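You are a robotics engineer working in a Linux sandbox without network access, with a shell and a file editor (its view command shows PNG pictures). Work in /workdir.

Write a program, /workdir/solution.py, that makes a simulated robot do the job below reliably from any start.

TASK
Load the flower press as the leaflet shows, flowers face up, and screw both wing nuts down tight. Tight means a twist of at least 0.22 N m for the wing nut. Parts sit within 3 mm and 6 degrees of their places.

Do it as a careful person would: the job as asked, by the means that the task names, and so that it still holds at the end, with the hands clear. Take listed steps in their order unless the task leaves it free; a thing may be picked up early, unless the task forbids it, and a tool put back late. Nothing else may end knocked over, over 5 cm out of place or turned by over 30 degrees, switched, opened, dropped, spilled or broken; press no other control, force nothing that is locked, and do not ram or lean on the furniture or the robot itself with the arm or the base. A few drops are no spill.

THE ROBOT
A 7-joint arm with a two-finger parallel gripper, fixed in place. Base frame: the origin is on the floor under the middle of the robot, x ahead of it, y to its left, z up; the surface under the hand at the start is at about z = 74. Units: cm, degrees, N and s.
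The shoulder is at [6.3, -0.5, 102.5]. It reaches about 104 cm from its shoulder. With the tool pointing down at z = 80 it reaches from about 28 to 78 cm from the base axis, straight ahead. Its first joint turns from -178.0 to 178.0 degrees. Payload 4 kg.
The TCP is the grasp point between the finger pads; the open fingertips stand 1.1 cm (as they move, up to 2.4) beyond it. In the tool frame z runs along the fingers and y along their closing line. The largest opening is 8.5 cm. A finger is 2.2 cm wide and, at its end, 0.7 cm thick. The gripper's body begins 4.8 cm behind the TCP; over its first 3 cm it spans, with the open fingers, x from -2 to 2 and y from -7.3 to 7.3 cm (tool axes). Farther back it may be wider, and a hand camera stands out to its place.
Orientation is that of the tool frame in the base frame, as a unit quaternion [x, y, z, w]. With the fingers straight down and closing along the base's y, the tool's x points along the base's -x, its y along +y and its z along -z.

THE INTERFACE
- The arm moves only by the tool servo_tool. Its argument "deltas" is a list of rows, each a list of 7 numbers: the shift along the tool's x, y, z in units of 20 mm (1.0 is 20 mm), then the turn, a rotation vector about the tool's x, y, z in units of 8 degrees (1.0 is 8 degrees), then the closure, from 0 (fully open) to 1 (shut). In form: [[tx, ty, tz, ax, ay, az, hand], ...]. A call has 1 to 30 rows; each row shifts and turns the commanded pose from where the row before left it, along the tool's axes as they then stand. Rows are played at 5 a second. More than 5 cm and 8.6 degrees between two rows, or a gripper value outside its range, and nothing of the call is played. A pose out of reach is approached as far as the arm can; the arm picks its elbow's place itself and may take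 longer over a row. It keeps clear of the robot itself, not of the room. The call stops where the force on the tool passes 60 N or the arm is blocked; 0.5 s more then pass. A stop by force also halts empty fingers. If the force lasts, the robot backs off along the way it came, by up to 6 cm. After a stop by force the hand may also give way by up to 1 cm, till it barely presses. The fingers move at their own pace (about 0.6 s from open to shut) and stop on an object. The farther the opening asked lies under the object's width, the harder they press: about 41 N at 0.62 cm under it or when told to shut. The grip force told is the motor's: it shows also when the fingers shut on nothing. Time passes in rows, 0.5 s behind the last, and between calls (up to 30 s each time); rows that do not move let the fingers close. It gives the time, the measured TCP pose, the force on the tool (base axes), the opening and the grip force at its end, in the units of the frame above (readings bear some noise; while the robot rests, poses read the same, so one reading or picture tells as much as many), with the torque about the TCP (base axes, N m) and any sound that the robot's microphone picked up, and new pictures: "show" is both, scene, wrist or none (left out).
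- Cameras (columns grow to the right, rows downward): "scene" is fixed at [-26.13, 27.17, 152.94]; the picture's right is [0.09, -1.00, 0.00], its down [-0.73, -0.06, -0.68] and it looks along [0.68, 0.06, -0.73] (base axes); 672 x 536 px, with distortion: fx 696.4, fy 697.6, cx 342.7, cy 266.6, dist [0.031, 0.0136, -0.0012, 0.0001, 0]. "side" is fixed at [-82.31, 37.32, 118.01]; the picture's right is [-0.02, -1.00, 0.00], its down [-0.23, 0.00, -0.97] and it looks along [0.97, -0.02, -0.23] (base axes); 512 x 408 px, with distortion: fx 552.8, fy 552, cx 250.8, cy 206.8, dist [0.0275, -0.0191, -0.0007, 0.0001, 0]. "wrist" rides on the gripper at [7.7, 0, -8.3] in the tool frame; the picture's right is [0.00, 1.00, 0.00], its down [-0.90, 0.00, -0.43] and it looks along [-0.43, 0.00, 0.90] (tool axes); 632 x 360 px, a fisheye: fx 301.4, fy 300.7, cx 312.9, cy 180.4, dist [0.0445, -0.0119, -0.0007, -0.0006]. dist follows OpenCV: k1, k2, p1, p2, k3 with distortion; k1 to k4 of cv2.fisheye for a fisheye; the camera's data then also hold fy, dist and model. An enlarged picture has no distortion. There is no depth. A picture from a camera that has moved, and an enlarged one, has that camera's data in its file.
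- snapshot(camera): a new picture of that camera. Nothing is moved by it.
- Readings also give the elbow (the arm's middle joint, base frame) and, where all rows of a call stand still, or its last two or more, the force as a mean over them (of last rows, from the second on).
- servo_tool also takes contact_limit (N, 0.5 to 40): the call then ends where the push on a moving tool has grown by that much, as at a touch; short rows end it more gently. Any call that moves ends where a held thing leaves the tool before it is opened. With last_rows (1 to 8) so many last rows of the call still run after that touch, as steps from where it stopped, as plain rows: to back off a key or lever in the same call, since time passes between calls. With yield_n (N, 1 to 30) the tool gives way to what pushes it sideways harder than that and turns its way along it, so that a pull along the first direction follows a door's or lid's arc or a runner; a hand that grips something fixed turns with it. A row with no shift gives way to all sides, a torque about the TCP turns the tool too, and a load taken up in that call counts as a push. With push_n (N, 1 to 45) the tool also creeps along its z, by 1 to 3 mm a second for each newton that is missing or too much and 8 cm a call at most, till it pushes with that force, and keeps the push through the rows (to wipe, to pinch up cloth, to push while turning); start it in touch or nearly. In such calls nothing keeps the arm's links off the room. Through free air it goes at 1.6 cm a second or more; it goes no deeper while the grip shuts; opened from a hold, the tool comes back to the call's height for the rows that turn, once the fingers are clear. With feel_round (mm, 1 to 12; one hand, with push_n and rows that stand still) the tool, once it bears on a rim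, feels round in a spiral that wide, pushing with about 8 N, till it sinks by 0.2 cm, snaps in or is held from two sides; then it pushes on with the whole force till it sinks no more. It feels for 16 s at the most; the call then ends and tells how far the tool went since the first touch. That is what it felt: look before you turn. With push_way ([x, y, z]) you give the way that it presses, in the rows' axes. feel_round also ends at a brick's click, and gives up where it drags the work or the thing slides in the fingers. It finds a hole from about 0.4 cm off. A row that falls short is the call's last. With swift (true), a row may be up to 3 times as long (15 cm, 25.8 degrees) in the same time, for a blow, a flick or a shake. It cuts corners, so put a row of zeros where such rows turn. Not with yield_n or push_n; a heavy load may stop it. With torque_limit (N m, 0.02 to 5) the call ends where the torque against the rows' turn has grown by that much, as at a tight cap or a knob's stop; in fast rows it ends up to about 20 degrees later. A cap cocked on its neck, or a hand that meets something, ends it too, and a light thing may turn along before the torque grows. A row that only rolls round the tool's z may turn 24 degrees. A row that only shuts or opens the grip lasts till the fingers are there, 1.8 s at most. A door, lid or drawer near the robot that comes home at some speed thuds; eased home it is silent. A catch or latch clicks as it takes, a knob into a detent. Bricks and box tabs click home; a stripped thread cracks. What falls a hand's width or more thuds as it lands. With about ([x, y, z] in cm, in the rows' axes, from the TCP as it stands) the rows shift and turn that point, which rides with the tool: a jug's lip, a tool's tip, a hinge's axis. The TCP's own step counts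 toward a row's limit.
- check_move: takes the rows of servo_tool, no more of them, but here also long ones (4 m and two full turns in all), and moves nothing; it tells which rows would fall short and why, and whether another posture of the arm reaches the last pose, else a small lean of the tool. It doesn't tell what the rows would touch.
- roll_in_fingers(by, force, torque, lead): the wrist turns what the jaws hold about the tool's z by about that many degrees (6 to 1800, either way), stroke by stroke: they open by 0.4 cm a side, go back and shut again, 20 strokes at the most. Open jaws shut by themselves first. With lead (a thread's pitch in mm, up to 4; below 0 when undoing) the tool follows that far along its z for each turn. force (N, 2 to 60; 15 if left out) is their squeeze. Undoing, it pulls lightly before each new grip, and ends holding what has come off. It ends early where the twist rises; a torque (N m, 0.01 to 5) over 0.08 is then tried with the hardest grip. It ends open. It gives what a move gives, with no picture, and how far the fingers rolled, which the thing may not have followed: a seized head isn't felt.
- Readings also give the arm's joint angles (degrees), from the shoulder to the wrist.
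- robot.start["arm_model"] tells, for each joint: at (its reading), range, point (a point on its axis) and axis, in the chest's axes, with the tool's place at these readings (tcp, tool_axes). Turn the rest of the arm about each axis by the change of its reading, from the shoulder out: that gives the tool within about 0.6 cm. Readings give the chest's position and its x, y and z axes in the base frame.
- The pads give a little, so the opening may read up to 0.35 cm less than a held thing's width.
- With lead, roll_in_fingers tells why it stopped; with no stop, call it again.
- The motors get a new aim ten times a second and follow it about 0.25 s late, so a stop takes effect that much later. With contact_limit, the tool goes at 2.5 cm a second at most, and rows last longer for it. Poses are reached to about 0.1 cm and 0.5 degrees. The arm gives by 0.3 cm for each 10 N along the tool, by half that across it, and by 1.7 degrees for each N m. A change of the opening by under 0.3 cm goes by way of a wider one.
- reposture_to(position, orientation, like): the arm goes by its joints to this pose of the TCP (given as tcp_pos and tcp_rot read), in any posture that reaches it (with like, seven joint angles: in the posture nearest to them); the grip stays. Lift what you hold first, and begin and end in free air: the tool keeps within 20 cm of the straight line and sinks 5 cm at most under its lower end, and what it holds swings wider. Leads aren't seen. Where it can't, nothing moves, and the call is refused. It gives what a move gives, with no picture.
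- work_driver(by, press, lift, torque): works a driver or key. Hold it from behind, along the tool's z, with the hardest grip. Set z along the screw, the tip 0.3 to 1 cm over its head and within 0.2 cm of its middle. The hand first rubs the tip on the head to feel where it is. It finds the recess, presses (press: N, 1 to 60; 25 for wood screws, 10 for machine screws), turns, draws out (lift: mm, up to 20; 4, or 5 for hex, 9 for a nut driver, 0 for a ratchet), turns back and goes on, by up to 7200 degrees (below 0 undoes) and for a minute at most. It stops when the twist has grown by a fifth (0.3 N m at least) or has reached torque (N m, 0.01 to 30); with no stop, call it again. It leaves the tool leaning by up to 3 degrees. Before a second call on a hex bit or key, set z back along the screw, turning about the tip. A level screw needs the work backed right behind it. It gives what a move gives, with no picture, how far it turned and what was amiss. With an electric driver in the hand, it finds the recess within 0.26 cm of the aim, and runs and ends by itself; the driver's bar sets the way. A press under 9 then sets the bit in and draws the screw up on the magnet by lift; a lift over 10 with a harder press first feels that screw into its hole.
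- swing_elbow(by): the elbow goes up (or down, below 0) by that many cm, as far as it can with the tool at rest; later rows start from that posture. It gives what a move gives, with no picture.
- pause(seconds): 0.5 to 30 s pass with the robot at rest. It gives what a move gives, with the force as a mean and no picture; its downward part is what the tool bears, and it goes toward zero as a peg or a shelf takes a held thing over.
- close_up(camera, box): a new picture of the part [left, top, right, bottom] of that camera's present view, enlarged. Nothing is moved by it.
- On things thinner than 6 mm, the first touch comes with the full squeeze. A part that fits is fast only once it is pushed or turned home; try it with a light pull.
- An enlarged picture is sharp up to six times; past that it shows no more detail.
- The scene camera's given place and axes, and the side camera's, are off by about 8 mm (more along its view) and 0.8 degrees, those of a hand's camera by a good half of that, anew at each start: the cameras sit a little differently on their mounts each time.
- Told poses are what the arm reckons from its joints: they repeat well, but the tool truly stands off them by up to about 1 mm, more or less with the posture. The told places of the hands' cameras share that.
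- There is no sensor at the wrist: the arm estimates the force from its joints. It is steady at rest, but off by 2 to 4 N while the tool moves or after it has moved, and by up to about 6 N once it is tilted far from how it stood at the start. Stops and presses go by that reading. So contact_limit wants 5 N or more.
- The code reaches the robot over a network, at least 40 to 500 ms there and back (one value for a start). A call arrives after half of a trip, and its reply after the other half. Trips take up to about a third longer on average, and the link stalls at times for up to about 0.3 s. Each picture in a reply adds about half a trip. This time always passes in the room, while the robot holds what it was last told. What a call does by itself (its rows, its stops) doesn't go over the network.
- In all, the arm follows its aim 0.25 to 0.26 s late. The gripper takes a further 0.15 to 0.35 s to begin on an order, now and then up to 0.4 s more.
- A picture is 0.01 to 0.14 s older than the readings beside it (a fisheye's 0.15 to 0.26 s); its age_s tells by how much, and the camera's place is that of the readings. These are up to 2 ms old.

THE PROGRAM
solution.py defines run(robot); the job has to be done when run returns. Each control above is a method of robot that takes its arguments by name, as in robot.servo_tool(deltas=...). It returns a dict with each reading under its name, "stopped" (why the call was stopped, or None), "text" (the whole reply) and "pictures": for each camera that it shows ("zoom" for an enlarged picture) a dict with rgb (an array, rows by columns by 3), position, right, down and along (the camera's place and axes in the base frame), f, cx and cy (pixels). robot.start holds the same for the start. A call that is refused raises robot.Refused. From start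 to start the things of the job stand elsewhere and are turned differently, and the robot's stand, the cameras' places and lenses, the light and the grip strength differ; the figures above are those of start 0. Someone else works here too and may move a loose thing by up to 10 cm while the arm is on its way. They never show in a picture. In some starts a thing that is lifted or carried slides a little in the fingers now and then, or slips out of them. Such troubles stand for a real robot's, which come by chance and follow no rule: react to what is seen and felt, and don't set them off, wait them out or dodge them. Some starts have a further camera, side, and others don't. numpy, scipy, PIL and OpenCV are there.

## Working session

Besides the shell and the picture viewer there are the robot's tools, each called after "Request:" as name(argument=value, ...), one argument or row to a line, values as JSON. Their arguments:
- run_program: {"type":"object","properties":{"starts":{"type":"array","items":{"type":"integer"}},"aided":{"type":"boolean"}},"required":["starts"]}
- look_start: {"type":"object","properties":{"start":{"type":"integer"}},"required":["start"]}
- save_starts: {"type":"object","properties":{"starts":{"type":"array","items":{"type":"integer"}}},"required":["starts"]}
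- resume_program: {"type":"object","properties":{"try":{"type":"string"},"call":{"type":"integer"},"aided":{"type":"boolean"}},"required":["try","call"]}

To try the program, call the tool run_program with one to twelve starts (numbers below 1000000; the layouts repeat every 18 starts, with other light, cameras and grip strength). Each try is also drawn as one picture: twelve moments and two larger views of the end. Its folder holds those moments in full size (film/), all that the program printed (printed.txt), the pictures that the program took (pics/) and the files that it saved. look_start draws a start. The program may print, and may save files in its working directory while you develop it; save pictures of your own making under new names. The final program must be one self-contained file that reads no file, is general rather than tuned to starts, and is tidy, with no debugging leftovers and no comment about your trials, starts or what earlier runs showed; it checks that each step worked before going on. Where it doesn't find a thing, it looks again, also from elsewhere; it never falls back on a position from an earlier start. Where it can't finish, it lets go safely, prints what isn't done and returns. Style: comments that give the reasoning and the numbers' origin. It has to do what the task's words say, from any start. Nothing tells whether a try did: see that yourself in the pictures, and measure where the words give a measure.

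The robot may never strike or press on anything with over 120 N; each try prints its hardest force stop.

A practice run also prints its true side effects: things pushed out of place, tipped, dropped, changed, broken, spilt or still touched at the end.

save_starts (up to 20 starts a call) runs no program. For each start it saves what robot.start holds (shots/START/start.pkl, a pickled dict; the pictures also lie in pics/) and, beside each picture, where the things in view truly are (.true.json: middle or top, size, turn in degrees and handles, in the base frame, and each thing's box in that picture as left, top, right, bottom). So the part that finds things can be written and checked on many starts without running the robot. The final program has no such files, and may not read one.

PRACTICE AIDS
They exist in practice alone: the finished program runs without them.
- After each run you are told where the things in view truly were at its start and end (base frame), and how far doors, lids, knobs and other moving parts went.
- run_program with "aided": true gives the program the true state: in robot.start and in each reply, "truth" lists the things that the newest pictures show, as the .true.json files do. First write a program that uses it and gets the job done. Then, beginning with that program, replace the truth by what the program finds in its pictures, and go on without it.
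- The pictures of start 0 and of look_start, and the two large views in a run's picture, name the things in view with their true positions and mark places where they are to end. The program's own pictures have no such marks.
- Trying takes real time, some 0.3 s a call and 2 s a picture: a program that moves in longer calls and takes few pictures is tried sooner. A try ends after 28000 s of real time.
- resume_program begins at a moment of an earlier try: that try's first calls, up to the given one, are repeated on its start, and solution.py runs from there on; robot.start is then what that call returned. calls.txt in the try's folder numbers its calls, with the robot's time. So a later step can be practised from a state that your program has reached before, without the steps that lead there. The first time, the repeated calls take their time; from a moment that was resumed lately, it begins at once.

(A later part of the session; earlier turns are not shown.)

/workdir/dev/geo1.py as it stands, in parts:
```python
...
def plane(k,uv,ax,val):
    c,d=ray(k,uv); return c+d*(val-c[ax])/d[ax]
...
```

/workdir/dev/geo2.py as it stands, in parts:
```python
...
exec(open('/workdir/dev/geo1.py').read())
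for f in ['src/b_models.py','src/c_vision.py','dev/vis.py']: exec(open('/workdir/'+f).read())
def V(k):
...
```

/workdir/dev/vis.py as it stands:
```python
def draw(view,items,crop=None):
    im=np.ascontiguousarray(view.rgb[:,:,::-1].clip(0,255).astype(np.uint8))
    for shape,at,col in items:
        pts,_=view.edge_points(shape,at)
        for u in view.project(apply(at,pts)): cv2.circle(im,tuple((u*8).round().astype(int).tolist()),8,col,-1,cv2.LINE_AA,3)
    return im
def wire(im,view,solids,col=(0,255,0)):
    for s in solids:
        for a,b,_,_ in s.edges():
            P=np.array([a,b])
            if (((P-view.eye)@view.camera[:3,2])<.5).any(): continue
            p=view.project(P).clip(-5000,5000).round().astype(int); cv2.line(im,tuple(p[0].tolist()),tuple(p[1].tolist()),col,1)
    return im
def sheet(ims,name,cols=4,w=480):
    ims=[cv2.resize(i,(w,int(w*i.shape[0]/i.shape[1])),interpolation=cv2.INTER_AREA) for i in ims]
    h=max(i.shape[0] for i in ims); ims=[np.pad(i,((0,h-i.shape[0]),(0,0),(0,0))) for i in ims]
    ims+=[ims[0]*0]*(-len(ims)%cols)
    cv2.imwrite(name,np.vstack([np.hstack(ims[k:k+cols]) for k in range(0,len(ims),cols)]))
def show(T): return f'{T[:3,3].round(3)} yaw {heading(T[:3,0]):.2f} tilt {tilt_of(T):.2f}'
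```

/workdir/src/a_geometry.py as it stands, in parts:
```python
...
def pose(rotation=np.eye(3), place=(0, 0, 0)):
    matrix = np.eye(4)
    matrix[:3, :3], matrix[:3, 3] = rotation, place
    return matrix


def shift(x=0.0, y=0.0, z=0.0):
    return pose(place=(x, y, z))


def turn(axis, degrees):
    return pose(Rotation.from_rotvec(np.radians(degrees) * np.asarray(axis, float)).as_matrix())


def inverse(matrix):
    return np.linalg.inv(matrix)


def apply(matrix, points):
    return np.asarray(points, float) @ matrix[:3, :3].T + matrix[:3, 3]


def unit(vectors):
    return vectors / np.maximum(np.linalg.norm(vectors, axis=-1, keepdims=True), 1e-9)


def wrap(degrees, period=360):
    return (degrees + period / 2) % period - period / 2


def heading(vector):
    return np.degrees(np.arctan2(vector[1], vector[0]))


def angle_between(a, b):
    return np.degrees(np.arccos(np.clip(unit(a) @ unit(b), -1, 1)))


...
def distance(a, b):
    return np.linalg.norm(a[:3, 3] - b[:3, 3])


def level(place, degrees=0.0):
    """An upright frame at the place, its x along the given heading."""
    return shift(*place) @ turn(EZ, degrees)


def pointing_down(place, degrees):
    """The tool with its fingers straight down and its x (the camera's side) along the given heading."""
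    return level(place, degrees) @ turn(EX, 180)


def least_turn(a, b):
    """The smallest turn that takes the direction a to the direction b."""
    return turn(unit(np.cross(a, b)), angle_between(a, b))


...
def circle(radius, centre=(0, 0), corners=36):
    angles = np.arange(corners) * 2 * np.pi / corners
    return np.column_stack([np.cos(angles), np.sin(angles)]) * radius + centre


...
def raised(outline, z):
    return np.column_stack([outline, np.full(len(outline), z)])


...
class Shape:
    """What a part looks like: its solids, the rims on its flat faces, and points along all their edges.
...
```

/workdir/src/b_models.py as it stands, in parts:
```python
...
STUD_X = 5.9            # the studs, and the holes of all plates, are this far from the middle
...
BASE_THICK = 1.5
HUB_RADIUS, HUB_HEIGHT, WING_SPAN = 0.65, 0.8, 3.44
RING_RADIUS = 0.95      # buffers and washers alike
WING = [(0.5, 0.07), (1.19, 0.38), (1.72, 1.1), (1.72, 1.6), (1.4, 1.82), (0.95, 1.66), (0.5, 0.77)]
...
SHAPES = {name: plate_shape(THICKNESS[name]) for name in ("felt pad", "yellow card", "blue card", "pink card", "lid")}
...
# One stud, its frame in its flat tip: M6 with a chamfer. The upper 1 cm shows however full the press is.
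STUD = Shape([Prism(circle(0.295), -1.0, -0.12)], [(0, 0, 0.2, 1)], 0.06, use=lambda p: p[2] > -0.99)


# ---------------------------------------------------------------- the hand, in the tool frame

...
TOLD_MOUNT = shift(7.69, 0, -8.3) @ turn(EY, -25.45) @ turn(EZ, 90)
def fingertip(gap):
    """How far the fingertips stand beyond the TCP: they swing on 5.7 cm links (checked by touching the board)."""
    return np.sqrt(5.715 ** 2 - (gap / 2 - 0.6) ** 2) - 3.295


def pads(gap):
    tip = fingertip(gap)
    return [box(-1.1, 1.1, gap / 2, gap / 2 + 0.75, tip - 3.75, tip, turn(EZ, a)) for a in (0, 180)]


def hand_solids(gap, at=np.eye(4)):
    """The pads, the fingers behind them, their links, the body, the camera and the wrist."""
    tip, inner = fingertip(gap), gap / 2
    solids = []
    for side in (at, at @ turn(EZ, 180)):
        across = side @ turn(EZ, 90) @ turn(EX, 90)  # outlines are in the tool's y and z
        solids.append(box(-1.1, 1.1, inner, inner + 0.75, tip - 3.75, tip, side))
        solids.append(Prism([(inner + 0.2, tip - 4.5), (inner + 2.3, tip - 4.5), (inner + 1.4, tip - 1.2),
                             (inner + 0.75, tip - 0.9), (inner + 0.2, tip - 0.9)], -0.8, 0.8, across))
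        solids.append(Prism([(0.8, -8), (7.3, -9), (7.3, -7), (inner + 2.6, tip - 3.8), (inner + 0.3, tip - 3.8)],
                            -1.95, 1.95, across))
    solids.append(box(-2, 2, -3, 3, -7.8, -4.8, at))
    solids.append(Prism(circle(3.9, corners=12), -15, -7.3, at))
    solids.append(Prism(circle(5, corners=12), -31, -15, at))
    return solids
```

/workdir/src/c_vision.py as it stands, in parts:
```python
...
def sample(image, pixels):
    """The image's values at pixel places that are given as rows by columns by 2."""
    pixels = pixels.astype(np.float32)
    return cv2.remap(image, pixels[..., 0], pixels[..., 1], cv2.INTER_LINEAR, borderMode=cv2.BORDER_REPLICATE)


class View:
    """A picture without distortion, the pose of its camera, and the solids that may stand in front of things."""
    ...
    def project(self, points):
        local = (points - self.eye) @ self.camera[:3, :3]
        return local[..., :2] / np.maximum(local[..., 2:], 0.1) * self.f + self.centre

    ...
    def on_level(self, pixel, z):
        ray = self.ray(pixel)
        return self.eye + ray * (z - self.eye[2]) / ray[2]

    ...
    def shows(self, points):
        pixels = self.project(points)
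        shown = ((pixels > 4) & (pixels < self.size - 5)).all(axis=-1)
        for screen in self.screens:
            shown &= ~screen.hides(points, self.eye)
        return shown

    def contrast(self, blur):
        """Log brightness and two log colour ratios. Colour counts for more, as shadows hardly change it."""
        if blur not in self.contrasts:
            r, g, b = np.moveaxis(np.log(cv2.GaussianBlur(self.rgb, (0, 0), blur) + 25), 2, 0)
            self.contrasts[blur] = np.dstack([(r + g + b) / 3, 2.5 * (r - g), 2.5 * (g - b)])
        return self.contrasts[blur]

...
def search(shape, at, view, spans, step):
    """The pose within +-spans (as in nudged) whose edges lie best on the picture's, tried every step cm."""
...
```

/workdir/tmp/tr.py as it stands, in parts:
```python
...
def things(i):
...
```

```bash
cd /workdir; python3 - <<'E'
import re
p='src/b_models.py'; s=open(p).read()
s=s.replace("HUB_RADIUS, HUB_HEIGHT, WING_SPAN = 0.65, 0.8, 3.44","HUB_RADIUS, HUB_HEIGHT, WING_SPAN = 0.663, 0.805, 3.44")
s=s.replace("RING_RADIUS = 0.95 ","RING_RADIUS = 0.955")
s=re.sub(r"WING = .*","WING = [(0.5, 0.12), (1.19, 0.42), (1.71, 1.12), (1.72, 1.59), (1.39, 1.83), (0.96, 1.68), (0.5, 0.7)]",s)
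s=s.replace("circle(0.295), -1.0, -0.12","circle(0.301), -1.0, -0.11")
s=s[:s.index("def pads(gap)")]+'''def fingertip_shape(gap):
    """The pads' front end edges as the hand camera sees them: rounding makes them look 0.3 cm short."""
    end = fingertip(gap) - 0.31
    pads = [box(-1.1, 1.1, gap / 2, gap / 2 + 0.65, end - 3.4, end, turn(EZ, a)) for a in (0, 180)]
    return Shape(pads, [], 0.04, use=lambda p: p[0] > 1.09 and p[2] > end - 0.01 and 0.1 < abs(p[1]) - gap / 2 < 0.55)


'''+s[s.index("def hand_solids"):]
s=s.replace('''# ---------------------------------------------------------------- the hand, in''','''# The board's frame is on its face under the middle of the press, x along the press, y away from the robot.
BOARD_THICK, RISER_HEIGHT = 1.2, 0.8
RISERS = [(x, y) for x in (-22.5, 22.5) for y in (-17.8, -9.8, -1.8, 6.2)]
PEDESTALS = [(-2.8, -9.5), (2.8, -9.5)]
BASE = Shape([box(-7.5, 7.5, -2.5, 2.5, 0, BASE_THICK)], [], 0.4, use=lambda p: p[2] > BASE_THICK - 0.01)


# ---------------------------------------------------------------- the hand, in''').replace("0.06, use=lambda p: p[2] > -0.99)\n\n\n# The board","0.06, use=lambda p: p[2] > -0.99)\n\n# The board")
open(p,'w').write(s)
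E
cat > src/d_finding.py <<'E'


# ---------------------------------------------------------------- finding things without knowing where they are

def overhead(view, image, frame, half, cell):
    """The image as seen from straight above, on a square in the frame's plane; and where that is in sight."""
    ticks = np.arange(-half, half + cell / 2, cell)
    points = apply(frame, np.dstack([*np.meshgrid(ticks, ticks), np.zeros((len(ticks),) * 2)]))
    shown = view.shows(points[::3, ::3].reshape(-1, 3)).reshape(points[::3, ::3].shape[:2])
    shown = cv2.resize(shown.astype(np.uint8), points.shape[:2], interpolation=cv2.INTER_NEAREST)
    return sample(image, view.project(points)), shown


def peaks(score, least, apart):
    """The rows and columns of the score's best places, best first, no two within so many cells."""
    score, found = score.copy(), []
    while score.max() > least and len(found) < 16:
        row, column = np.unravel_index(score.argmax(), score.shape)
        found.append((row, column))
        cv2.circle(score, (int(column), int(row)), apart, 0, -1)
    return found


def find_plates(view, frame, half):
    """Frames on the upper faces of 15 x 5 cm plates with two dark holes that lie near the frame's plane."""
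    cell = 0.2
    image, shown = overhead(view, view.contrast(0.8), frame, half, cell)
    size, middle = shown.shape, (len(shown) - 1) / 2
    brightness = image[..., 0]
    hole = np.tanh((cv2.blur(brightness, (9, 9)) - cv2.blur(brightness, (3, 3))).clip(0) / 0.25)
    hole = cv2.dilate(hole, np.ones((5, 5))) * shown

    def at(values, x, y):
        return np.roll(values, (-round(y / cell), -round(x / cell)), axis=(0, 1))

    def step(values, x, y):
        aside = np.sign([x, y]) * 0.5
        return np.tanh(np.linalg.norm(at(values, x + aside[0], y + aside[1])
                                      - at(values, x - aside[0], y - aside[1]), axis=2) / 0.4)

    best, angles = np.zeros(size, np.float32), np.zeros(size)
    for angle in range(0, 180, 5):
        warp = cv2.getRotationMatrix2D((middle, middle), angle, 1)
        turned, holes = cv2.warpAffine(image, warp, size), cv2.warpAffine(hole, warp, size)
        lengthwise, crosswise = cv2.blur(turned, (65, 3)), cv2.blur(turned, (3, 19))
        sides = step(lengthwise, 0, 2.5) + step(lengthwise, 0, -2.5) + step(crosswise, 7.5, 0) + step(crosswise, -7.5, 0)
        score = sides / 4 * np.sqrt(np.minimum(at(holes, STUD_X, 0), at(holes, -STUD_X, 0)))
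        score = cv2.warpAffine(score, warp, size, flags=cv2.WARP_INVERSE_MAP | cv2.INTER_LINEAR)
        angles[score > best] = angle
        best = np.maximum(best, score)
    return [frame @ level(((column - middle) * cell, (row - middle) * cell, 0), angles[row, column])
            for row, column in peaks(best, 0.4, 20)]


def board_from_plates(plates, z):
    """The board's frame that puts most of these plates on its risers, and how many that are."""
    places, risers = np.array([plate[:2, 3] for plate in plates]), raised(np.array(RISERS), 0)
    best = (None, 0)
    for plate, riser in itertools.product(plates, risers):
        frame = level((*plate[:2, 3], z), heading(plate[:3, 0]))
        if frame[:2, 1] @ frame[:2, 3] < 0:
            frame = frame @ turn(EZ, 180)
        frame = frame @ shift(*-riser)
        for tolerance in (4.0, 2.0):  # a plate's own heading is good to 3 degrees, or 3 cm at the other column
            gaps = np.linalg.norm(places[:, None] - apply(frame, risers)[:, :2], axis=2)
            near = gaps.min(axis=1) < tolerance
            seen, known = places[near] @ [1, 1j], risers[gaps.argmin(axis=1)[near], :2] @ [1, 1j]
            if near.sum() > 1:
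                rotation = np.vdot(known - known.mean(), seen - seen.mean())
                origin = seen.mean() - np.exp(1j * np.angle(rotation)) * known.mean()
                frame = level((origin.real, origin.imag, z), np.degrees(np.angle(rotation)))
        # Only a column with both its end risers taken tells the rows apart.
        if near.sum() > best[1] and np.ptp(known.imag) > 20:
            best = (frame, near.sum())
    return best


def undistorted(picture):
    """A fixed camera's picture as a View."""
    f, cx, cy = picture["f"], picture["cx"], picture["cy"]
    lens = np.array([[f, 0, cx], [0, picture.get("fy", f), cy], [0, 0, 1]])
    rgb = cv2.undistort(picture["rgb"], lens, np.asarray(picture.get("dist", np.zeros(5)), float), None,
                        np.array([[f, 0, cx], [0, f, cy], [0, 0, 1]]))
    return View({**picture, "rgb": rgb}, told_camera(picture))


def told_camera(picture):
    axes = np.column_stack([picture["right"], picture["down"], picture["along"]])
    return pose(Rotation.from_matrix(axes).as_matrix(), picture["position"])


def solve_mount(sightings):
    """The hand camera's true mount, but for its place along the tool, from plates seen in several views.

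    sightings holds a list of (view, fitted pose) for each plate. With the right mount, every view of a plate
    puts it at the same level place.
    """
    marks = raised(np.array([[x, y] for x in (-STUD_X, STUD_X) for y in (-1.5, 1.5)]), 0.35)

    def mount(values):
        return shift(values[0], values[1], 0) @ TOLD_MOUNT @ pose(Rotation.from_rotvec(values[2:5] / 50).as_matrix())

    def misses(values):
        rows = []
        for seen, (x, y, z, angle) in zip(sightings, values[5:].reshape(-1, 4)):
            points = apply(seen[0][1], marks).mean(axis=0) + [x, y, z]
            points = apply(level(points, heading(seen[0][1][:3, 0]) + angle), marks - marks.mean(axis=0))
            for view, at in seen:
                true_to_told = view.camera @ inverse(view.tool @ mount(values))
                rows.append(view.project(apply(true_to_told, points)) - view.project(apply(at, marks)))
        return np.concatenate(rows).ravel()

    solved = least_squares(misses, np.zeros(5 + 4 * len(sightings)), loss="soft_l1", f_scale=0.3)
    return mount(solved.x), np.median(np.abs(solved.fun))
E
cat > dev/load.py <<'E'
import glob,pickle,time,sys,json
for f in sorted(glob.glob('/workdir/src/*.py'))+['/workdir/dev/vis.py']: exec(compile(open(f).read(),f,'exec'))
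np.set_printoptions(precision=3,suppress=True,linewidth=170)
sys.path.insert(0,'/workdir/tmp')
E
cat > dev/t1.py <<'E'
exec(open('/workdir/dev/load.py').read())
import tr
for i in range(18):
    d=pickle.load(open(f'shots/{i}/start.pkl','rb')); o,a,R=tr.frame(tr.things(i)); t=time.time()
    v=undistorted(d['pictures']['scene'])
    P=find_plates(v,level(v.on_level(v.centre,76.3)),55)
    B,n=board_from_plates(P,75.2)
    print(i,len(P),n,B[:2,3]-o,round(heading(B[:3,0]),1),np.linalg.norm(v.on_level(v.centre,76.3)[:2]-o).round(),round(time.time()-t,1))
L=pickle.load(open('/workdir/runs/003_start0/log.pkl','rb'))
BF=turn(EZ,-45)@shift(7.5,58,75.2)
S={}
for k in range(10):
    p=L[k][1]['pictures']['zoom']; c=told_camera(p); tool=c@inverse(TOLD_MOUNT)
    v=View(p,c,tool,hand_solids(8.5,tool)); out=[]
    for P in find_plates(v,BF@shift(-22.5 if k<5 else 22.5,-6,1.1),20):
        sh=SHAPES['felt pad' if k<5 else 'blue card']
        if abs(wrap(heading(P[:3,0])+45))>90: P=P@turn(EZ,180)
        T=search(sh,P@shift(z=-.35),v,[.3,.3,.6,0,0,3],.1)
        T,q=fit(sh,T,[v],.25,[1,1,1,3,3,5]); l=inverse(BF)@T; out.append(f'{l[:3,3].round(2)} {q:.2f}')
        if q>.6 and not(l[0,3]>0 and l[1,3]>3): S.setdefault((k<5,round((l[1,3]+17.8)/8)),[]).append((k,v,T))
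    print(k,out)
for ks in [range(10),[1,4,6,8],[0,1,2,3,4],[5,6,7,8],[1,4]]:
    SS=[[(v,T) for k,v,T in s if k in ks] for s in S.values()]
    m,e=solve_mount([s for s in SS if len(s)>1])
    k=30;p=L[k][1]['pictures']['zoom']; tool=told_camera(p)@inverse(TOLD_MOUNT); v=View(p,tool@m)
    sh=fingertip_shape(6.0); T,q=fit(sh,tool,[v],.8,[0,0,1,0,0,0]); m=inverse(T)@tool@m
    print(ks,m[:3,3],np.degrees(Rotation.from_matrix((inverse(TOLD_MOUNT)@m)[:3,:3]).as_rotvec()),e,q)
print((TOLD_MOUNT@[0.038,-0.026,-0.362,1]))
E
python3 dev/t1.py
```

```text
0 16 8 [1.264 0.97 ] -44.4 2.0 0.9
1 16 8 [-0.096 -0.142] -45.0 13.0 0.8
2 16 8 [-2.124 -0.483] -44.1 14.0 0.8
3 16 8 [-1.04   1.942] -45.0 13.0 0.8
4 16 8 [1.211 1.044] -45.2 9.0 0.8
5 16 8 [ 0.801 -1.333] -44.8 13.0 0.8
6 16 8 [-0.647 -1.077] -44.9 14.0 0.8
7 16 7 [0.329 0.034] -45.4 13.0 0.8
8 16 8 [-0.689  1.573] -44.9 14.0 0.8
9 16 8 [ 0.211 -0.451] -44.4 13.0 0.8
10 16 8 [ 2.059 -0.67 ] -44.7 13.0 0.9
11 16 8 [-0.65  -0.134] -44.5 7.0 0.9
12 16 8 [ 0.549 -2.073] -46.0 3.0 0.9
13 16 8 [2.037 0.625] -44.9 13.0 0.9
14 16 8 [-0.086  0.474] -45.5 10.0 0.9
15 16 8 [ 0.766 -0.954] -45.3 14.0 1.0
16 16 8 [-0.718 -2.072] -44.2 14.0 0.9
17 16 8 [-0.678  0.861] -45.0 14.0 0.9
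0 ['[-22.35   6.16   0.32] 0.82', '[-22.4   -1.84   0.35] 0.79', '[-22.5  -17.84   0.41] 1.00', '[-22.45  -9.83   0.36] 0.99', '[-5.72 -5.03  0.29] 0.18', '[-15.59  11.84   0.89] 0.39', '[-2.58 -0.57  1.  ] 0.55', '[-2.6   3.93  1.44] 0.34', '[ -6.56 -16.25   0.91] 0.14', '[-17.06 -23.82   0.95] 0.56', '[-22.12 -25.94   1.12] 0.12', '[-8.45  5.5   0.61] 0.34', '[-7.47  0.21  0.96] 0.19', '[-31.98 -24.88   1.39] 0.17', '[-25.59   8.63   0.11] 0.12', '[-14.02   4.52   0.81] 0.28']
1 ['[-22.32   6.06   0.41] 0.80', '[-22.48 -17.96   0.32] 0.99', '[-22.42  -9.95   0.33] 1.00', '[-22.37  -1.92   0.33] 0.99', '[-3.93  4.74  0.49] 0.45', '[ -7.18 -15.36   0.34] 0.19', '[-5.67 -3.67  0.25] 0.26', '[-24.93 -24.99   0.52] 0.19', '[-14.28 -23.82   0.15] 0.41', '[-13.47  10.66   0.84] 0.31', '[-22.19 -21.61   0.7 ] 0.16', '[-18.38   9.76   0.35] 0.16', '[-25.3    8.8    0.18] 0.16', '[-9.96  6.25 -0.06] 0.26', '[-2.26  8.62  0.56] 0.41', '[-10.68  -1.21   0.53] 0.36']
2 ['[-22.32  -1.89   0.37] 0.78', '[-22.37  -9.9    0.38] 0.89', '[-22.43 -17.89   0.37] 1.00', '[-22.27   6.13   0.36] 0.95', '[-18.6    8.07   0.98] 0.42', '[ -7.88 -10.83   0.6 ] 0.20', '[-16.35 -23.74   0.31] 0.17', '[-4.94 -5.63  0.67] 0.35', '[-5.53  3.12  1.16] 0.34', '[ -6.19 -15.92   0.91] 0.21', '[-14.86   0.5    0.57] 0.36', '[-7.02 -1.56  0.38] 0.30', '[-27.36   7.75   1.46] 0.37', '[-21.89 -26.02   0.49] 0.21', '[-20.72 -21.88   0.08] 0.28', '[-19.86  13.63   0.21] 0.42']
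3 ['[-22.43  -1.89   0.33] 0.79', '[-22.37   6.11   0.29] 0.81', '[-22.53 -17.9    0.42] 1.00', '[-22.47  -9.88   0.35] 1.00', '[-26.4    8.12   1.33] 0.20', '[-2.9   4.46  1.04] 0.27', '[-8.41  4.67  1.14] 0.23', '[-4.08 -5.12  0.25] 0.29', '[-15.51  11.81   0.78] 0.38', '[-24.63 -21.61   1.22] 0.15', '[-31.4  -24.92   1.46] 0.10', '[-22.5  -25.9    0.36] 0.12', '[-28.75  14.08   0.77] 0.21', '[-19.18   9.21   0.21] 0.22', '[-18.   -23.65   0.96] 0.31', '[-6.64 -1.63  0.29] 0.22']
4 ['[-22.46   6.15   0.33] 0.80', '[-22.62 -17.9    0.39] 1.00', '[-22.52  -1.85   0.34] 0.99', '[-22.57  -9.87   0.38] 1.00', '[-27.12  10.19   0.65] 0.18', '[-18.22  11.22   1.15] 0.27', '[-17.13 -23.89   0.14] 0.29', '[-23.13 -22.23   0.36] 0.27', '[-35.91   9.11   0.36] 0.34', '[-3.43  7.89  1.  ] 0.30', '[-25.38 -25.57   0.42] 0.16', '[-31.78 -24.92   1.01] 0.13', '[-38.3   12.4    0.55] 0.00', '[-10.35   6.34   1.04] 0.20', '[-27.31  -7.04   0.81] 0.28', '[-18.41 -19.39   0.51] 0.22']
5 ['[ 22.47 -17.84   0.43] 1.00', '[22.53 -9.84  0.39] 1.00', '[22.58 -1.85  0.37] 0.79', '[22.63  6.17  1.03] 0.79', '[ 7.71 -2.05  0.59] 0.33', '[3.71 3.09 1.12] 0.17', '[15.92 12.05  0.52] 0.40', '[  5.87 -15.05   0.18] 0.18', '[38.21  6.02  0.59] 0.25', '[ 31.93 -24.52   1.38] 0.19', '[18.35 -7.37  0.32] 0.38', '[8.27 7.35 1.21] 0.23', '[ 8.47 11.79  1.23] 0.32', '[27.75 -7.64  0.28] 0.32', '[ 14.44 -22.18   1.26] 0.19', '[ 22.33 -13.8    0.43] 0.27']
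6 ['[ 22.53 -17.94   0.34] 1.00', '[22.58 -9.93  0.37] 1.00', '[22.62 -1.9   0.34] 1.00', '[22.68  6.08  1.13] 0.79', '[ 17.95 -25.12   0.65] 0.31', '[  3.14 -22.86   0.73] 0.24', '[40.42  5.65  0.78] 0.28', '[ 29.84 -22.31   0.97] 0.28', '[ 22.38 -25.45   0.24] 0.21', '[18.41 10.05  1.33] 0.20', '[ 31.22 -15.01   1.18] 0.32', '[34.25 -1.27  0.71] 0.33', '[17.76 -7.07  1.3 ] 0.36', '[ 27.39 -15.1    1.32] 0.35', '[ 17.41 -19.47   0.73] 0.21', '[26.42 -4.41  0.43] 0.34']
7 ['[ 22.58 -17.84   0.39] 1.00', '[22.63 -9.85  0.38] 0.99', '[22.69 -1.89  0.41] 0.78', '[22.74  6.15  1.08] 0.81', '[33.94  2.06  0.4 ] 0.32', '[ 8.42 12.09  0.84] 0.31', '[ 7.64 -2.34  0.76] 0.25', '[ 31.97 -24.78   1.17] 0.14', '[18.49  9.43  1.04] 0.33', '[ 16.82 -25.54   0.49] 0.18', '[41.18 -5.02  1.32] 0.23', '[ 4.6  -4.77  0.76] 0.23', '[24.42 12.83  0.94] 0.39', '[ 25.22 -25.78   1.1 ] 0.15', '[15.34 -2.18  0.38] 0.25', '[3.11 1.24 1.35] 0.25']
8 ['[ 22.42 -17.84   0.45] 1.00', '[22.47 -9.84  0.39] 1.00', '[22.53 -1.85  0.36] 0.79', '[22.59  6.17  1.01] 0.79', '[ 7.17 -2.46  0.5 ] 0.24', '[  6.16 -14.95   0.8 ] 0.17', '[25.79  8.04  0.57] 0.35', '[ 14.75 -23.42   1.2 ] 0.21', '[ 23.33 -22.21   0.32] 0.18', '[ 31.69 -24.65   1.38] 0.19', '[15.09 11.24  1.24] 0.35', '[33.33  2.51  1.29] 0.30', '[ 8.14 12.06  1.07] 0.41', '[18.32 -7.37  0.24] 0.38', '[ 20.41 -26.09   0.45] 0.19', '[18.76  7.93  0.95] 0.37']
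9 ['[ 22.47 -17.84   0.41] 1.00', '[22.52 -9.84  0.35] 1.00', '[22.58 -1.85  0.32] 0.79', '[22.63  6.17  0.97] 0.79', '[ 7.33 -2.56  0.67] 0.25', '[  6.18 -14.98   0.77] 0.16', '[ 23.38 -22.15   0.77] 0.15', '[ 31.63 -24.74   0.41] 0.21', '[ 14.76 -23.44   1.25] 0.22', '[33.47  2.75  1.11] 0.32', '[ 8.39 11.73  1.3 ] 0.40', '[18.8   8.01  0.76] 0.36', '[15.15 11.44  1.07] 0.37', '[18.34 -7.37  0.18] 0.39', '[2.92 1.71 1.34] 0.16', '[ 20.33 -26.14   0.28] 0.17']
range(0, 10) [ 7.881  0.029 -8.636] [-0.267  0.102 -0.511] 0.12331023181360479 1.0
[1, 4, 6, 8] [ 7.847  0.06  -8.58 ] [-0.183 -0.073 -0.054] 0.076092205217833 0.5
[0, 1, 2, 3, 4] [ 7.875  0.027 -8.627] [-0.263  0.12  -0.542] 0.11573139601398452 1.0
[5, 6, 7, 8] [ 7.875  0.059 -8.646] [-0.212  0.014 -0.503] 0.1548704089464934 1.0
[1, 4] [ 7.235 -3.188 -9.469] [ -0.228  12.975 -27.239] 0.05952375177729152 0.2916666666666667
[ 7.869  0.038 -8.616  1.   ]
```

```bash
cd /workdir; cat > src/e_arm.py <<'E'


# ---------------------------------------------------------------- the arm

class Setback(Exception):
    """A step did not work; it may at another try."""


class Arm:
    """Moves the tool to poses and takes close-ups with the hand camera."""

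    def __init__(self, robot):
        self.robot, self.reading = robot, robot.start
        self.lens = robot.start["pictures"]["wrist"]
        self.mount = TOLD_MOUNT
        self.skew = np.zeros(3)  # by how much the hand camera's told places differ from the tool's readings
        self.asked_gap = OPEN
        model = robot.start["arm_model"]
        points = np.array(model["point"] + [model["tcp"]]) + robot.start["chest position"]
        self.shoulder = np.append(points[0, :2], points[1, 2])
        self.upper_arm, self.forearm, self.hand = (np.linalg.norm(points[i + 2] - points[i]) for i in (1, 3, 5))

    @property
    def tool(self):
        return pose(Rotation.from_quat(self.reading["tcp_rot"]).as_matrix(), self.reading["tcp_pos"] + self.skew)

    @property
    def gap(self):
        return self.reading["finger_gap"]

    def posture(self, place, fingers):
        """With the elbow up: the wrist's distance from the shoulder, its bend, and the tool at a roll of zero."""
        out = place - self.hand * fingers - self.shoulder
        reach, sideways = np.linalg.norm(out), unit(np.cross(EZ, out))
        lift = np.arccos(np.clip((self.upper_arm ** 2 + reach ** 2 - self.forearm ** 2)
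                                 / (2 * self.upper_arm * reach), -1, 1))
        forearm = unit(out - self.upper_arm * apply(turn(sideways, -np.degrees(lift)), unit(out)))
        y = -unit(np.cross(forearm, fingers))
        return reach, angle_between(forearm, fingers), pose(np.column_stack([np.cross(y, fingers), y, fingers]), place)

    def roll(self, tool):
        """The last joint's angle at this pose, counted clockwise about the tool's z."""
        return heading((inverse(self.posture(tool[:3, 3], tool[:3, 2])[2]) @ tool)[:3, 0])

    def reaches(self, tool, roll=155):
        """Whether the pose leaves room in the elbow (2 to 145), the wrist's bend (117) and its roll (175)."""
        reach, bend, _ = self.posture(tool[:3, 3], tool[:3, 2])
        return 26.5 < reach < self.upper_arm + self.forearm - 1.3 and 15 < bend < 110 and abs(self.roll(tool)) < roll

    def path(self, start, end, stride):
        """Poses along a straight line, eased at both ends, that roll the way round that the last joint can."""
        swing = Rotation.from_matrix(least_turn(start[:3, 2], end[:3, 2])[:3, :3]).as_rotvec()
        rolls = self.roll(start), self.roll(end)
        shares, poses = np.linspace(0, 1, 41), []

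        def between(share):
            place = start[:3, 3] + share * (end[:3, 3] - start[:3, 3])
            fingers = Rotation.from_rotvec(share * swing).apply(start[:3, 2])
            return self.posture(place, fingers)[2] @ turn(EZ, rolls[0] + share * (rolls[1] - rolls[0]))

        steps = np.array([row_between(between(a), between(b)) for a, b in zip(shares, shares[1:])])
        rows = np.maximum(np.linalg.norm(steps[:, :3], axis=1) * 2 / stride, np.linalg.norm(steps[:, 3:], axis=1))
        rows = np.append(0, np.cumsum(rows + 1e-9))
        count = int(np.ceil(rows[-1])) + (rows[-1] > 2)
        lengths = np.array([0.5] + [1] * (count - 2) + [0.5] if count > 2 else [1] * count)
        for done in np.cumsum(lengths) / lengths.sum():
            poses.append(between(np.interp(done * rows[-1], rows, shares)))
        return poses

    def play(self, rows, **options):
        """Plays rows of six numbers with the grip as it is asked; says whether they were cut short."""
        closure = float(np.clip(1 - self.asked_gap / OPEN, 0, 1))
        rows = [[*map(float, row), closure] for row in rows]
        for first in range(0, len(rows), 30):
            self.reading = self.robot.servo_tool(deltas=rows[first:first + 30], **options)
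            if self.reading["stopped"]:
                return True
        return False

    def follow(self, poses, rest=1, **options):
        poses = [self.tool, *poses]
        return self.play([row_between(a, b) for a, b in zip(poses, poses[1:])] + [np.zeros(6)] * rest, **options)

    def go(self, *targets, stride=4.5):
        """Through free air, by way of these poses."""
        poses = [self.tool]
        for target in targets:
            poses += self.path(poses[-1], target, stride)
        self.follow(poses[1:])
        if distance(self.tool, targets[-1]) > 1 or angle_between(self.tool[:3, 0], targets[-1][:3, 0]) > 3:
            raise Setback(f"the arm stopped short ({self.reading['stopped']})")

    def creep(self, target, stride=0.4, limit=7):
        """Slowly to the target, or to a touch on the way; says whether it touched."""
        return self.follow(self.path(self.tool, target, stride), rest=0, contact_limit=limit)

    def settle(self, target, within=0.04, tries=6):
        """The joints stick and slip by about 1 mm at the tool, so what is missing is asked for again."""
        for _ in range(tries):
            missing = row_between(self.tool, target)
            if np.linalg.norm(self.tool[:2, 3] - target[:2, 3]) < within and np.abs(missing).max() < 0.05:
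                return
            self.play([0.7 * missing])

    def grip(self, gap):
        self.asked_gap = gap
        self.play([np.zeros(6)])

    def look(self, point, radius):
        """A close-up of a ball of this radius round the point."""
        local = apply(inverse(self.tool @ self.mount), point)
        lens = np.array([[self.lens["f"], 0, self.lens["cx"]], [0, self.lens["fy"], self.lens["cy"]], [0, 0, 1]])
        pixel = cv2.fisheye.projectPoints(local[None, None], np.zeros(3), np.zeros(3), lens,
                                          np.asarray(self.lens["dist"], float))[0].ravel()
        size = np.array(self.lens["rgb"].shape[1::-1])
        half = max(40, self.lens["f"] * np.arctan(radius / np.linalg.norm(local)))
        pixel = np.clip(pixel, 0, size)
        corners = np.clip([pixel - half, pixel + half], 0, size)
        picture = self.robot.close_up(camera="wrist", box=corners.ravel().astype(int).tolist())["pictures"]["zoom"]
        tool = told_camera(picture) @ inverse(TOLD_MOUNT)
        return View(picture, tool @ self.mount, tool, hand_solids(self.gap, tool))


def row_between(a, b):
    """The step from pose a to pose b in servo_tool's units: 2 cm and 8 degrees."""
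    step = inverse(a) @ b
    return np.append(step[:3, 3] / 2, np.degrees(Rotation.from_matrix(step[:3, :3]).as_rotvec()) / 8)
E
cat > dev/trace.py <<'E'
# dev only: log every call and save every view
import pickle as _pk, os as _os
def _trace(robot):
    n=[0]
    class T:
        def __getattr__(s,k):
            f=getattr(robot,k)
            if not callable(f) or k=='Refused': return f
            def g(**kw):
                r=f(**kw); n[0]+=1
                if 'tcp_pos' in r:
                    d=kw.get('deltas'); o={a:b for a,b in kw.items() if a!='deltas'}
                    print(f"   #{n[0]} t{r['clock']} {k[:5]} n={len(d) if d else ''} {o or ''} p{r['tcp_pos']} F{r['contact_force']} T{r['torque']} gap {r['finger_gap']} {r['grip_force']} j7 {r['joint angles'][6]} {r['stopped'] or ''}", [l for l in r['text'].split('\n') if l.split(':')[0] not in ('clock','tcp_pos','tcp_rot','contact_force','torque','finger_gap','grip_force','joint angles','elbow','chest position','chest axes') and not l.startswith(('joints allow','stopped'))] or '',flush=True)
                return r
            return g
    _os.makedirs('views',exist_ok=True)
    old=Arm.look
    def look(self,p,r):
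        v=old(self,p,r); v.n=n[0]
        _pk.dump(dict(rgb=v.rgb.astype(np.uint8),f=v.f,cx=v.centre[0],cy=v.centre[1],camera=v.camera,tool=v.tool,gap=self.gap,point=p),open(f'views/{n[0]:04d}.pkl','wb'))
        print(f'   #{n[0]} look r={r}')
        return v
    Arm.look=look
    return T()
E
cat > dev/exp.sh <<'E'
#!/bin/bash
# experiment: all sources + tracing + the given script
cd /workdir; cat src/*.py dev/vis.py dev/trace.py $1 > solution.py
E
chmod +x dev/exp.sh; cat > dev/e1.py <<'E'
def run(robot):
    np.set_printoptions(precision=3,suppress=True,linewidth=170)
    robot=_trace(robot); A=Arm(robot)
    A.mount=TOLD_MOUNT@pose(Rotation.from_rotvec(np.radians([-0.267,0.102,-0.511])).as_matrix()); A.mount[:3,3]=[7.88,0.03,-8.635]
    A.skew=np.array([-.028,-.074,-.025])
    B=turn(EZ,-45)@shift(7.5,58,75.2); iB=inverse(B); ims=[]
    D=lambda x,y,z,h: B@pointing_down((x,y,z),h)
    print('roll',A.roll(A.tool),A.upper_arm,A.forearm,A.hand)
    vs=[]
    for x in (5.9,1.9):
        A.go(D(x,0,11.5,0)); vs.append(A.look(apply(B,[5.9,0,6.4]),1.5))
    S=search(STUD,B@shift(5.9,0,6.7),vs[0],[.3,.3,0,0,0,0],.03); S,q=fit(STUD,S,vs,.1,[1,1,1,0,0,0]); print('stud',show(iB@S),q)
    N=SHAPES['wing nut']; vs=[]
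    for x in (7.3,3.3):
        A.go(D(x,-21,12,0),D(x,-21,7,0)); vs.append(A.look(apply(B,[7.3,-21,.9]),2.5))
    T=search(N,B@level((7.3,-21,0),1),vs[0],[.3,.3,0,0,0,5],.06); T,q=fit(N,T,vs,.1,[1,1,1,5,5,5]); print('nut',show(iB@T),q)
    G=pointing_down(T[:3,3]+[0,0,2.42+.15],heading(T[:3,0]))
    A.asked_gap=2.4; A.go(shift(z=2.5)@G); A.settle(shift(z=2.5)@G); A.creep(G); A.settle(G); print(show(inverse(G)@A.tool))
    A.grip(0.9); H=inverse(A.tool)@T
    def held(H):
        v=A.look(apply(A.tool@H,N.middle),2.4); T,q=fit(N,v.tool@H,[v],.15,[1,1,1,5,5,5]); H=inverse(v.tool)@T; print('held',H[:3,3],H[:3,2],H[:3,0],q,'world',show(iB@T)); ims.append(draw(v,[(N,T,(0,255,0))])); sheet(ims,'sheet.png'); return H
    A.go(shift(z=10)@G); H=held(H)
    P=pointing_down((0,0,0),-45); P[:3,3]=S[:3,3]-P[:3,:3]@H[:3,3]
    A.go(shift(z=1)@P); A.settle(shift(z=.3)@P,0.03); print(show(inverse(P)@A.tool)); H=held(H)
    print('touch',A.creep(shift(z=-1)@P,stride=.05,limit=6)); print(show(inverse(P)@A.tool)); H=held(H)
    A.play([[0,0,0,0,0,1.5]]*8,push_n=5,torque_limit=.15);  H=held(H)
    A.play([[0,0,0,0,0,1.5]]*7,push_n=5,torque_limit=.15);  H=held(H)
    T=A.tool@H
    A.grip(4.6); H=held(inverse(A.tool)@T)
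    A.play([[0,0,0,0,0,-22.5/8]]*8); H=held(inverse(A.tool)@T@turn(EZ,180))
    A.grip(0.9); H=held(H)
    for k in range(3):
        A.play([[0,0,0,0,0,22.5/8]]*8,push_n=3,torque_limit=.15);  H=held(H)
        A.grip(4.6); A.play([[0,0,0,0,0,-22.5/8]]*8); A.grip(.9)
    A.creep(shift(z=.5)@A.tool,stride=.05,limit=6); H=held(H)
E
dev/exp.sh dev/e1.py
```

```text
(no output)
```

Request:
run_program(
  starts=[0],
)

```text
start 0: the program ran to its end; ended at 87 s after 52 calls; force stops 0; side effects: press base is still touched; wing nut is still touched; picture: runs/004_start0/film.png
truly, at the start (base frame, cm): felt pad middle [17.8, 39.0, 76.2], turned -45.0 degrees; yellow flower card middle [55.3, 12.9, 76.1], turned -45.0 degrees; felt pad middle [23.5, 44.7, 76.2], turned -45.0 degrees; blue flower card middle [49.6, 7.2, 76.1], turned -45.0 degrees; felt pad middle [29.1, 50.3, 76.2], turned -45.0 degrees; pink flower card middle [61.0, 18.5, 76.1], turned -45.0 degrees; felt pad middle [34.8, 56.0, 76.2], turned -45.0 degrees; press lid middle [66.6, 24.2, 76.5], turned -45.0 degrees; rubber buffer middle [23.9, 26.0, 74.9], turned 126.0 degrees; washer middle [37.6, 31.0, 76.2], turned 135.0 degrees; rubber buffer middle [48.9, 22.8, 75.6], turned -49.0 degrees; washer middle [41.6, 27.0, 76.2], turned 135.0 degrees; wing nut middle [34.6, 39.9, 76.1], turned 174.0 degrees; wing nut middle [36.6, 15.7, 76.1], turned -44.0 degrees; press base middle [46.3, 35.7, 78.5], turned -45.0 degrees; press board middle [49.9, 39.2, 75.1], turned -45.0 degrees
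truly, at the end (base frame, cm): felt pad middle [17.8, 39.0, 76.2], turned -45.0 degrees; yellow flower card middle [55.3, 12.9, 76.1], turned -45.0 degrees; felt pad middle [23.5, 44.7, 76.2], turned -45.0 degrees; blue flower card middle [49.6, 7.2, 76.1], turned -45.0 degrees; felt pad middle [29.1, 50.3, 76.2], turned -45.0 degrees; pink flower card middle [61.0, 18.5, 76.1], turned -45.0 degrees; felt pad middle [34.8, 56.0, 76.2], turned -45.0 degrees; press lid middle [66.6, 24.2, 76.5], turned -45.0 degrees; rubber buffer middle [23.9, 26.0, 74.9], turned 126.0 degrees; washer middle [37.6, 31.0, 76.2], turned 135.0 degrees; rubber buffer middle [48.9, 22.8, 75.6], turned -49.0 degrees; washer middle [41.6, 27.0, 76.2], turned 135.0 degrees; wing nut middle [34.6, 39.9, 76.1], turned 174.0 degrees; wing nut middle [49.6, 31.0, 83.9], turned -118.0 degrees; press base middle [51.0, 36.7, 79.8], turned -104.0 degrees; press board middle [49.9, 39.2, 75.1], turned -45.0 degrees
7] gap 2.17 34.7 j7 -175.6 stopped in row 8: the torque grew by the amount asked; the commanded pose is now the measured one 
   #37 look r=2.4
held [-1.297 -0.028  4.143] [-0.055  0.051 -0.997] [ 0.997 -0.053 -0.058] 0.2925170068027211 world [ 6.78  -0.383  1.472] yaw -140.58 tilt 7.33
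   #38 t57.7 servo n=1  p[49.8, 31.06, 81.07] F[-2.1, 1.2, 0.6] T[-0.1, -0.2, -0.05] gap 4.6 0.0 j7 -176.4  ['mean force: [-1.22, 1.48, 0.65]']
   #39 t60.6 servo n=8  p[49.89, 30.99, 81.07] F[-0.3, 0.3, -0.9] T[0.09, -0.02, -0.08] gap 4.6 0.0 j7 -67.0  
   #40 t62.0 servo n=1  p[49.79, 31.03, 81.04] F[-0.6, 0.7, 0.3] T[0.12, 0.02, -0.01] gap 2.24 34.6 j7 -67.3  ['mean force: [-1.01, 0.92, 0.08]']
   #41 t63.7 servo n=8 {'push_n': 3, 'torque_limit': 0.15} p[49.72, 31.02, 80.94] F[0.2, 1.5, 0.1] T[-0.22, 0.07, -0.01] gap 2.24 33.7 j7 -89.1 stopped in row 2: the torque grew by the amount asked; the commanded pose is now the measured one 
   #42 look r=2.4
held [-0.962 -0.044  3.789] [-0.14   0.044 -0.989] [ 0.988 -0.058 -0.142] 0.3968253968253968 world [ 4.667 -1.235  1.969] yaw 12.37 tilt 5.71
   #43 t65.4 servo n=1  p[49.75, 31.06, 80.98] F[-1.0, 1.5, 0.0] T[-0.23, -0.17, -0.05] gap 4.56 0.1 j7 -89.1  ['mean force: [-1.02, 1.4, -0.47]']
   #44 t68.9 servo n=8  p[49.79, 31.13, 81.02] F[0.6, 0.5, -0.6] T[-0.09, 0.11, 0.06] gap 4.56 0.0 j7 66.3  
   #45 t70.2 servo n=1  p[49.75, 31.07, 80.94] F[-0.3, -1.5, 0.9] T[0.13, -0.06, 0.01] gap 1.99 34.7 j7 66.1  ['mean force: [-0.18, -0.31, 0.57]']
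   #46 t76.7 servo n=8 {'push_n': 3, 'torque_limit': 0.15} p[49.71, 31.05, 80.73] F[-2.1, -0.9, 1.4] T[-0.1, 0.02, 0.03] gap 1.96 33.3 j7 -91.7  
   #47 look r=2.4
held [-0.616  0.041  3.458] [-0.236  0.038 -0.971] [ 0.969 -0.06  -0.238] 0.33695652173913043 world [ 5.034 -1.266  2.058] yaw 12.69 tilt 11.32
   #48 t78.6 servo n=1  p[49.75, 31.1, 80.73] F[-1.2, -0.3, -0.5] T[0.08, -0.05, -0.04] gap 4.6 0.0 j7 -91.8  ['mean force: [-1.18, -0.86, -0.05]']
   #49 t82.2 servo n=8  p[49.76, 31.05, 80.66] F[-1.0, 0.8, -0.3] T[-0.04, -0.13, 0.05] gap 4.6 0.1 j7 66.4  
   #50 t83.6 servo n=1  p[49.75, 31.08, 80.68] F[0.2, 3.8, 0.6] T[-0.29, 0.04, 0.0] gap 2.79 32.0 j7 66.3  ['mean force: [-0.22, 2.65, 0.09]']
   #51 t86.7 servo n=12 {'contact_limit': 6} p[49.74, 31.05, 81.2] F[-0.2, 0.1, -1.9] T[0.03, -0.06, -0.04] gap 2.79 32.5 j7 66.5  
   #52 look r=2.4
held [-0.579  0.003  3.434] [-0.204  0.061 -0.977] [ 0.975 -0.082 -0.209] 0.25274725274725274 world [ 6.23  -1.006  2.52 ] yaw -166.91 tilt 15.09
```

```bash
cd /workdir; head -52 runs/004_start0/printed.txt | sed "s/\['mean force.*//" | cut -c1-210
```

```text
roll -140.1120123689891 42.071630584040825 31.444093244995948 30.950008077543373
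   #1 t6.6 servo n=30  p[50.48, 31.58, 86.72] F[-1.3, -0.8, 0.0] T[-0.01, -0.18, -0.03] gap 8.51 0.0 j7 -60.7  
   #2 t7.5 servo n=1  p[50.48, 31.58, 86.72] F[-0.8, -1.0, 0.5] T[0.03, -0.09, -0.05] gap 8.51 0.0 j7 -60.6  
   #3 look r=1.5
   #4 t8.8 servo n=2  p[47.69, 34.49, 86.72] F[-0.8, 1.1, -0.5] T[-0.07, -0.15, 0.0] gap 8.51 0.0 j7 -64.6  
   #5 look r=1.5
stud [ 5.913 -0.095  6.642] yaw 0.00 tilt 0.00 0.5
   #6 t11.7 servo n=9  p[36.69, 15.71, 82.16] F[0.1, 1.1, 1.6] T[-0.13, 0.07, 0.04] gap 8.51 0.1 j7 -42.9  
   #7 look r=2.5
   #8 t13.6 servo n=5  p[33.79, 18.68, 82.19] F[-0.2, 0.6, -0.5] T[-0.02, 0.03, 0.02] gap 8.51 0.1 j7 -50.4  
   #9 look r=2.5
nut [  7.301 -21.117  -0.024] yaw 1.01 tilt 0.46 0.8913738019169329
   #10 t15.8 servo n=3  p[36.57, 15.63, 80.36] F[-0.7, 1.3, -1.5] T[-0.12, -0.08, -0.05] gap 2.43 0.0 j7 -39.8  
   #11 t16.6 servo n=1  p[36.59, 15.66, 80.29] F[-0.4, 1.9, 1.1] T[-0.25, -0.12, -0.03] gap 2.43 0.0 j7 -39.7  
   #12 t18.9 servo n=8 {'contact_limit': 7} p[36.58, 15.79, 77.71] F[-1.4, -1.0, 0.2] T[0.19, -0.24, 0.05] gap 2.43 0.1 j7 -36.0  
   #13 t19.8 servo n=1  p[36.56, 15.72, 77.83] F[-0.8, 0.2, 0.6] T[0.06, -0.13, -0.06] gap 2.43 0.1 j7 -37.1  
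   #14 t20.7 servo n=1  p[36.55, 15.69, 77.7] F[-1.0, 0.4, 0.3] T[0.03, -0.17, -0.05] gap 2.43 0.1 j7 -36.5  
[-0.019  0.016  0.071] yaw 0.06 tilt 0.26
   #15 t21.9 servo n=1  p[36.55, 15.69, 77.71] F[-1.4, -0.5, 0.6] T[0.17, -0.23, -0.02] gap 1.31 21.4 j7 -36.5  
   #16 t23.6 servo n=5  p[36.59, 15.56, 87.88] F[1.1, 0.7, -1.6] T[-0.01, 0.2, -0.17] gap 1.31 21.4 j7 -49.7  
   #17 look r=2.4
held [0.044 0.014 2.46 ] [ 0.014 -0.006 -1.   ] [ 1.    -0.002  0.014] 0.8333333333333334 world [  7.433 -21.188  10.181] yaw 1.07 tilt 1.08
   #18 t26.0 servo n=7  p[50.41, 31.7, 85.34] F[-0.5, 0.5, 1.1] T[-0.06, -0.04, 0.07] gap 1.31 21.3 j7 -58.9  
   #19 t27.0 servo n=1  p[50.41, 31.56, 84.88] F[-0.1, 1.0, 2.4] T[-0.29, -0.01, 0.1] gap 1.31 21.3 j7 -59.3  
   #20 t27.9 servo n=1  p[50.41, 31.6, 84.71] F[-1.3, 2.8, 2.1] T[-0.52, -0.18, 0.13] gap 1.31 21.4 j7 -59.4  
   #21 t28.7 servo n=1  p[50.42, 31.61, 84.58] F[0.3, 1.0, 1.8] T[-0.23, 0.12, 0.13] gap 1.31 20.9 j7 -59.4  
   #22 t29.6 servo n=1  p[50.43, 31.58, 84.69] F[-0.9, 0.5, 1.0] T[-0.18, -0.1, 0.08] gap 1.31 21.4 j7 -59.4  
[-0.007  0.001 -0.363] yaw 0.03 tilt 0.11
   #23 look r=2.4
held [0.039 0.014 2.468] [ 0.012 -0.004 -1.   ] [ 1.    -0.001  0.012] 0.8201438848920863 world [ 5.871 -0.087  7.003] yaw 0.04 tilt 0.75
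   #24 t34.1 servo n=29 {'contact_limit': 6} p[50.42, 31.57, 84.18] F[-0.8, 0.6, 1.7] T[-0.19, -0.08, 0.18] gap 1.31 21.4 j7 -59.2 stopped in row 18: the force on the tool changed by as much as was asked; the c
touch True
[-0.007  0.016  0.147] yaw 0.03 tilt 0.00
   #25 look r=2.4
held [0.04  0.014 2.47 ] [ 0.007 -0.003 -1.   ] [ 1.    -0.     0.007] 0.8260869565217391 world [ 5.892 -0.101  6.471] yaw -0.01 tilt 0.43
   #26 t37.6 servo n=8 {'push_n': 5, 'torque_limit': 0.15} p[50.46, 31.57, 84.14] F[-0.7, 1.5, 5.8] T[-0.32, -0.09, 0.17] gap 1.31 21.1 j7 -143.5  
   #27 look r=2.4
held [0.049 0.016 2.452] [ 0.004 -0.004 -1.   ] [ 1.    -0.011  0.004] 0.8218390804597702 world [ 5.877 -0.094  6.436] yaw -95.63 tilt 0.44
   #28 t40.7 servo n=7 {'push_n': 5, 'torque_limit': 0.15} p[50.37, 31.57, 84.39] F[0.2, 0.9, -0.1] T[-0.02, 0.02, -0.06] gap 1.2 14.6 j7 -176.2  ['out of reach, approached as far as the arm can: row 5 (row 5: 
   #29 look r=2.4
held [ 0.036 -0.042  2.49 ] [-0.009  0.025 -1.   ] [ 0.998 -0.055 -0.01 ] 0.3092105263157895 world [ 5.826 -0.187  6.699] yaw -141.59 tilt 1.43
   #30 t42.5 servo n=1  p[50.42, 31.57, 84.43] F[-2.5, 0.7, 0.6] T[-0.01, -0.33, -0.07] gap 4.6 0.1 j7 -175.3  
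   #31 look r=2.4
held [ 0.141 -0.061  2.492] [ 0.029  0.02  -0.999] [ 1.    -0.003  0.029] 0.2635135135135135 world [ 5.793 -0.238  6.687] yaw -144.57 tilt 1.94
   #32 t45.9 servo n=8  p[50.51, 31.58, 84.5] F[0.5, 0.7, 0.3] T[-0.06, 0.19, -0.04] gap 4.6 0.1 j7 -54.8  
   #33 look r=2.4
held [-0.026  0.106  2.427] [-0.032 -0.037 -0.999] [ 0.999 -0.044 -0.03 ] 0.15 world [ 5.88  -0.212  6.782] yaw 37.82 tilt 2.64
   #34 t47.6 servo n=1  p[50.42, 31.6, 84.43] F[0.1, 1.0, 1.4] T[0.0, 0.18, 0.01] gap 3.44 40.8 j7 -54.7  
   #35 look r=2.4
held [-0.835  0.005  3.515] [-0.051  0.038 -0.998] [ 0.996 -0.07  -0.054] 0.3407821229050279 world [ 5.119 -0.603  5.691] yaw 39.17 tilt 3.60
   #36 t56.0 servo n=8 {'push_n': 3, 'torque_limit': 0.15} p[49.77, 31.08, 80.9] F[-0.5, 1.4, 1.3] T[-0.21, -0.07, 0.07] gap 2.17 34.7 j7 -175.6 stopped in row 8: the torque grew by the amount asked; the comman
   #37 look r=2.4
```

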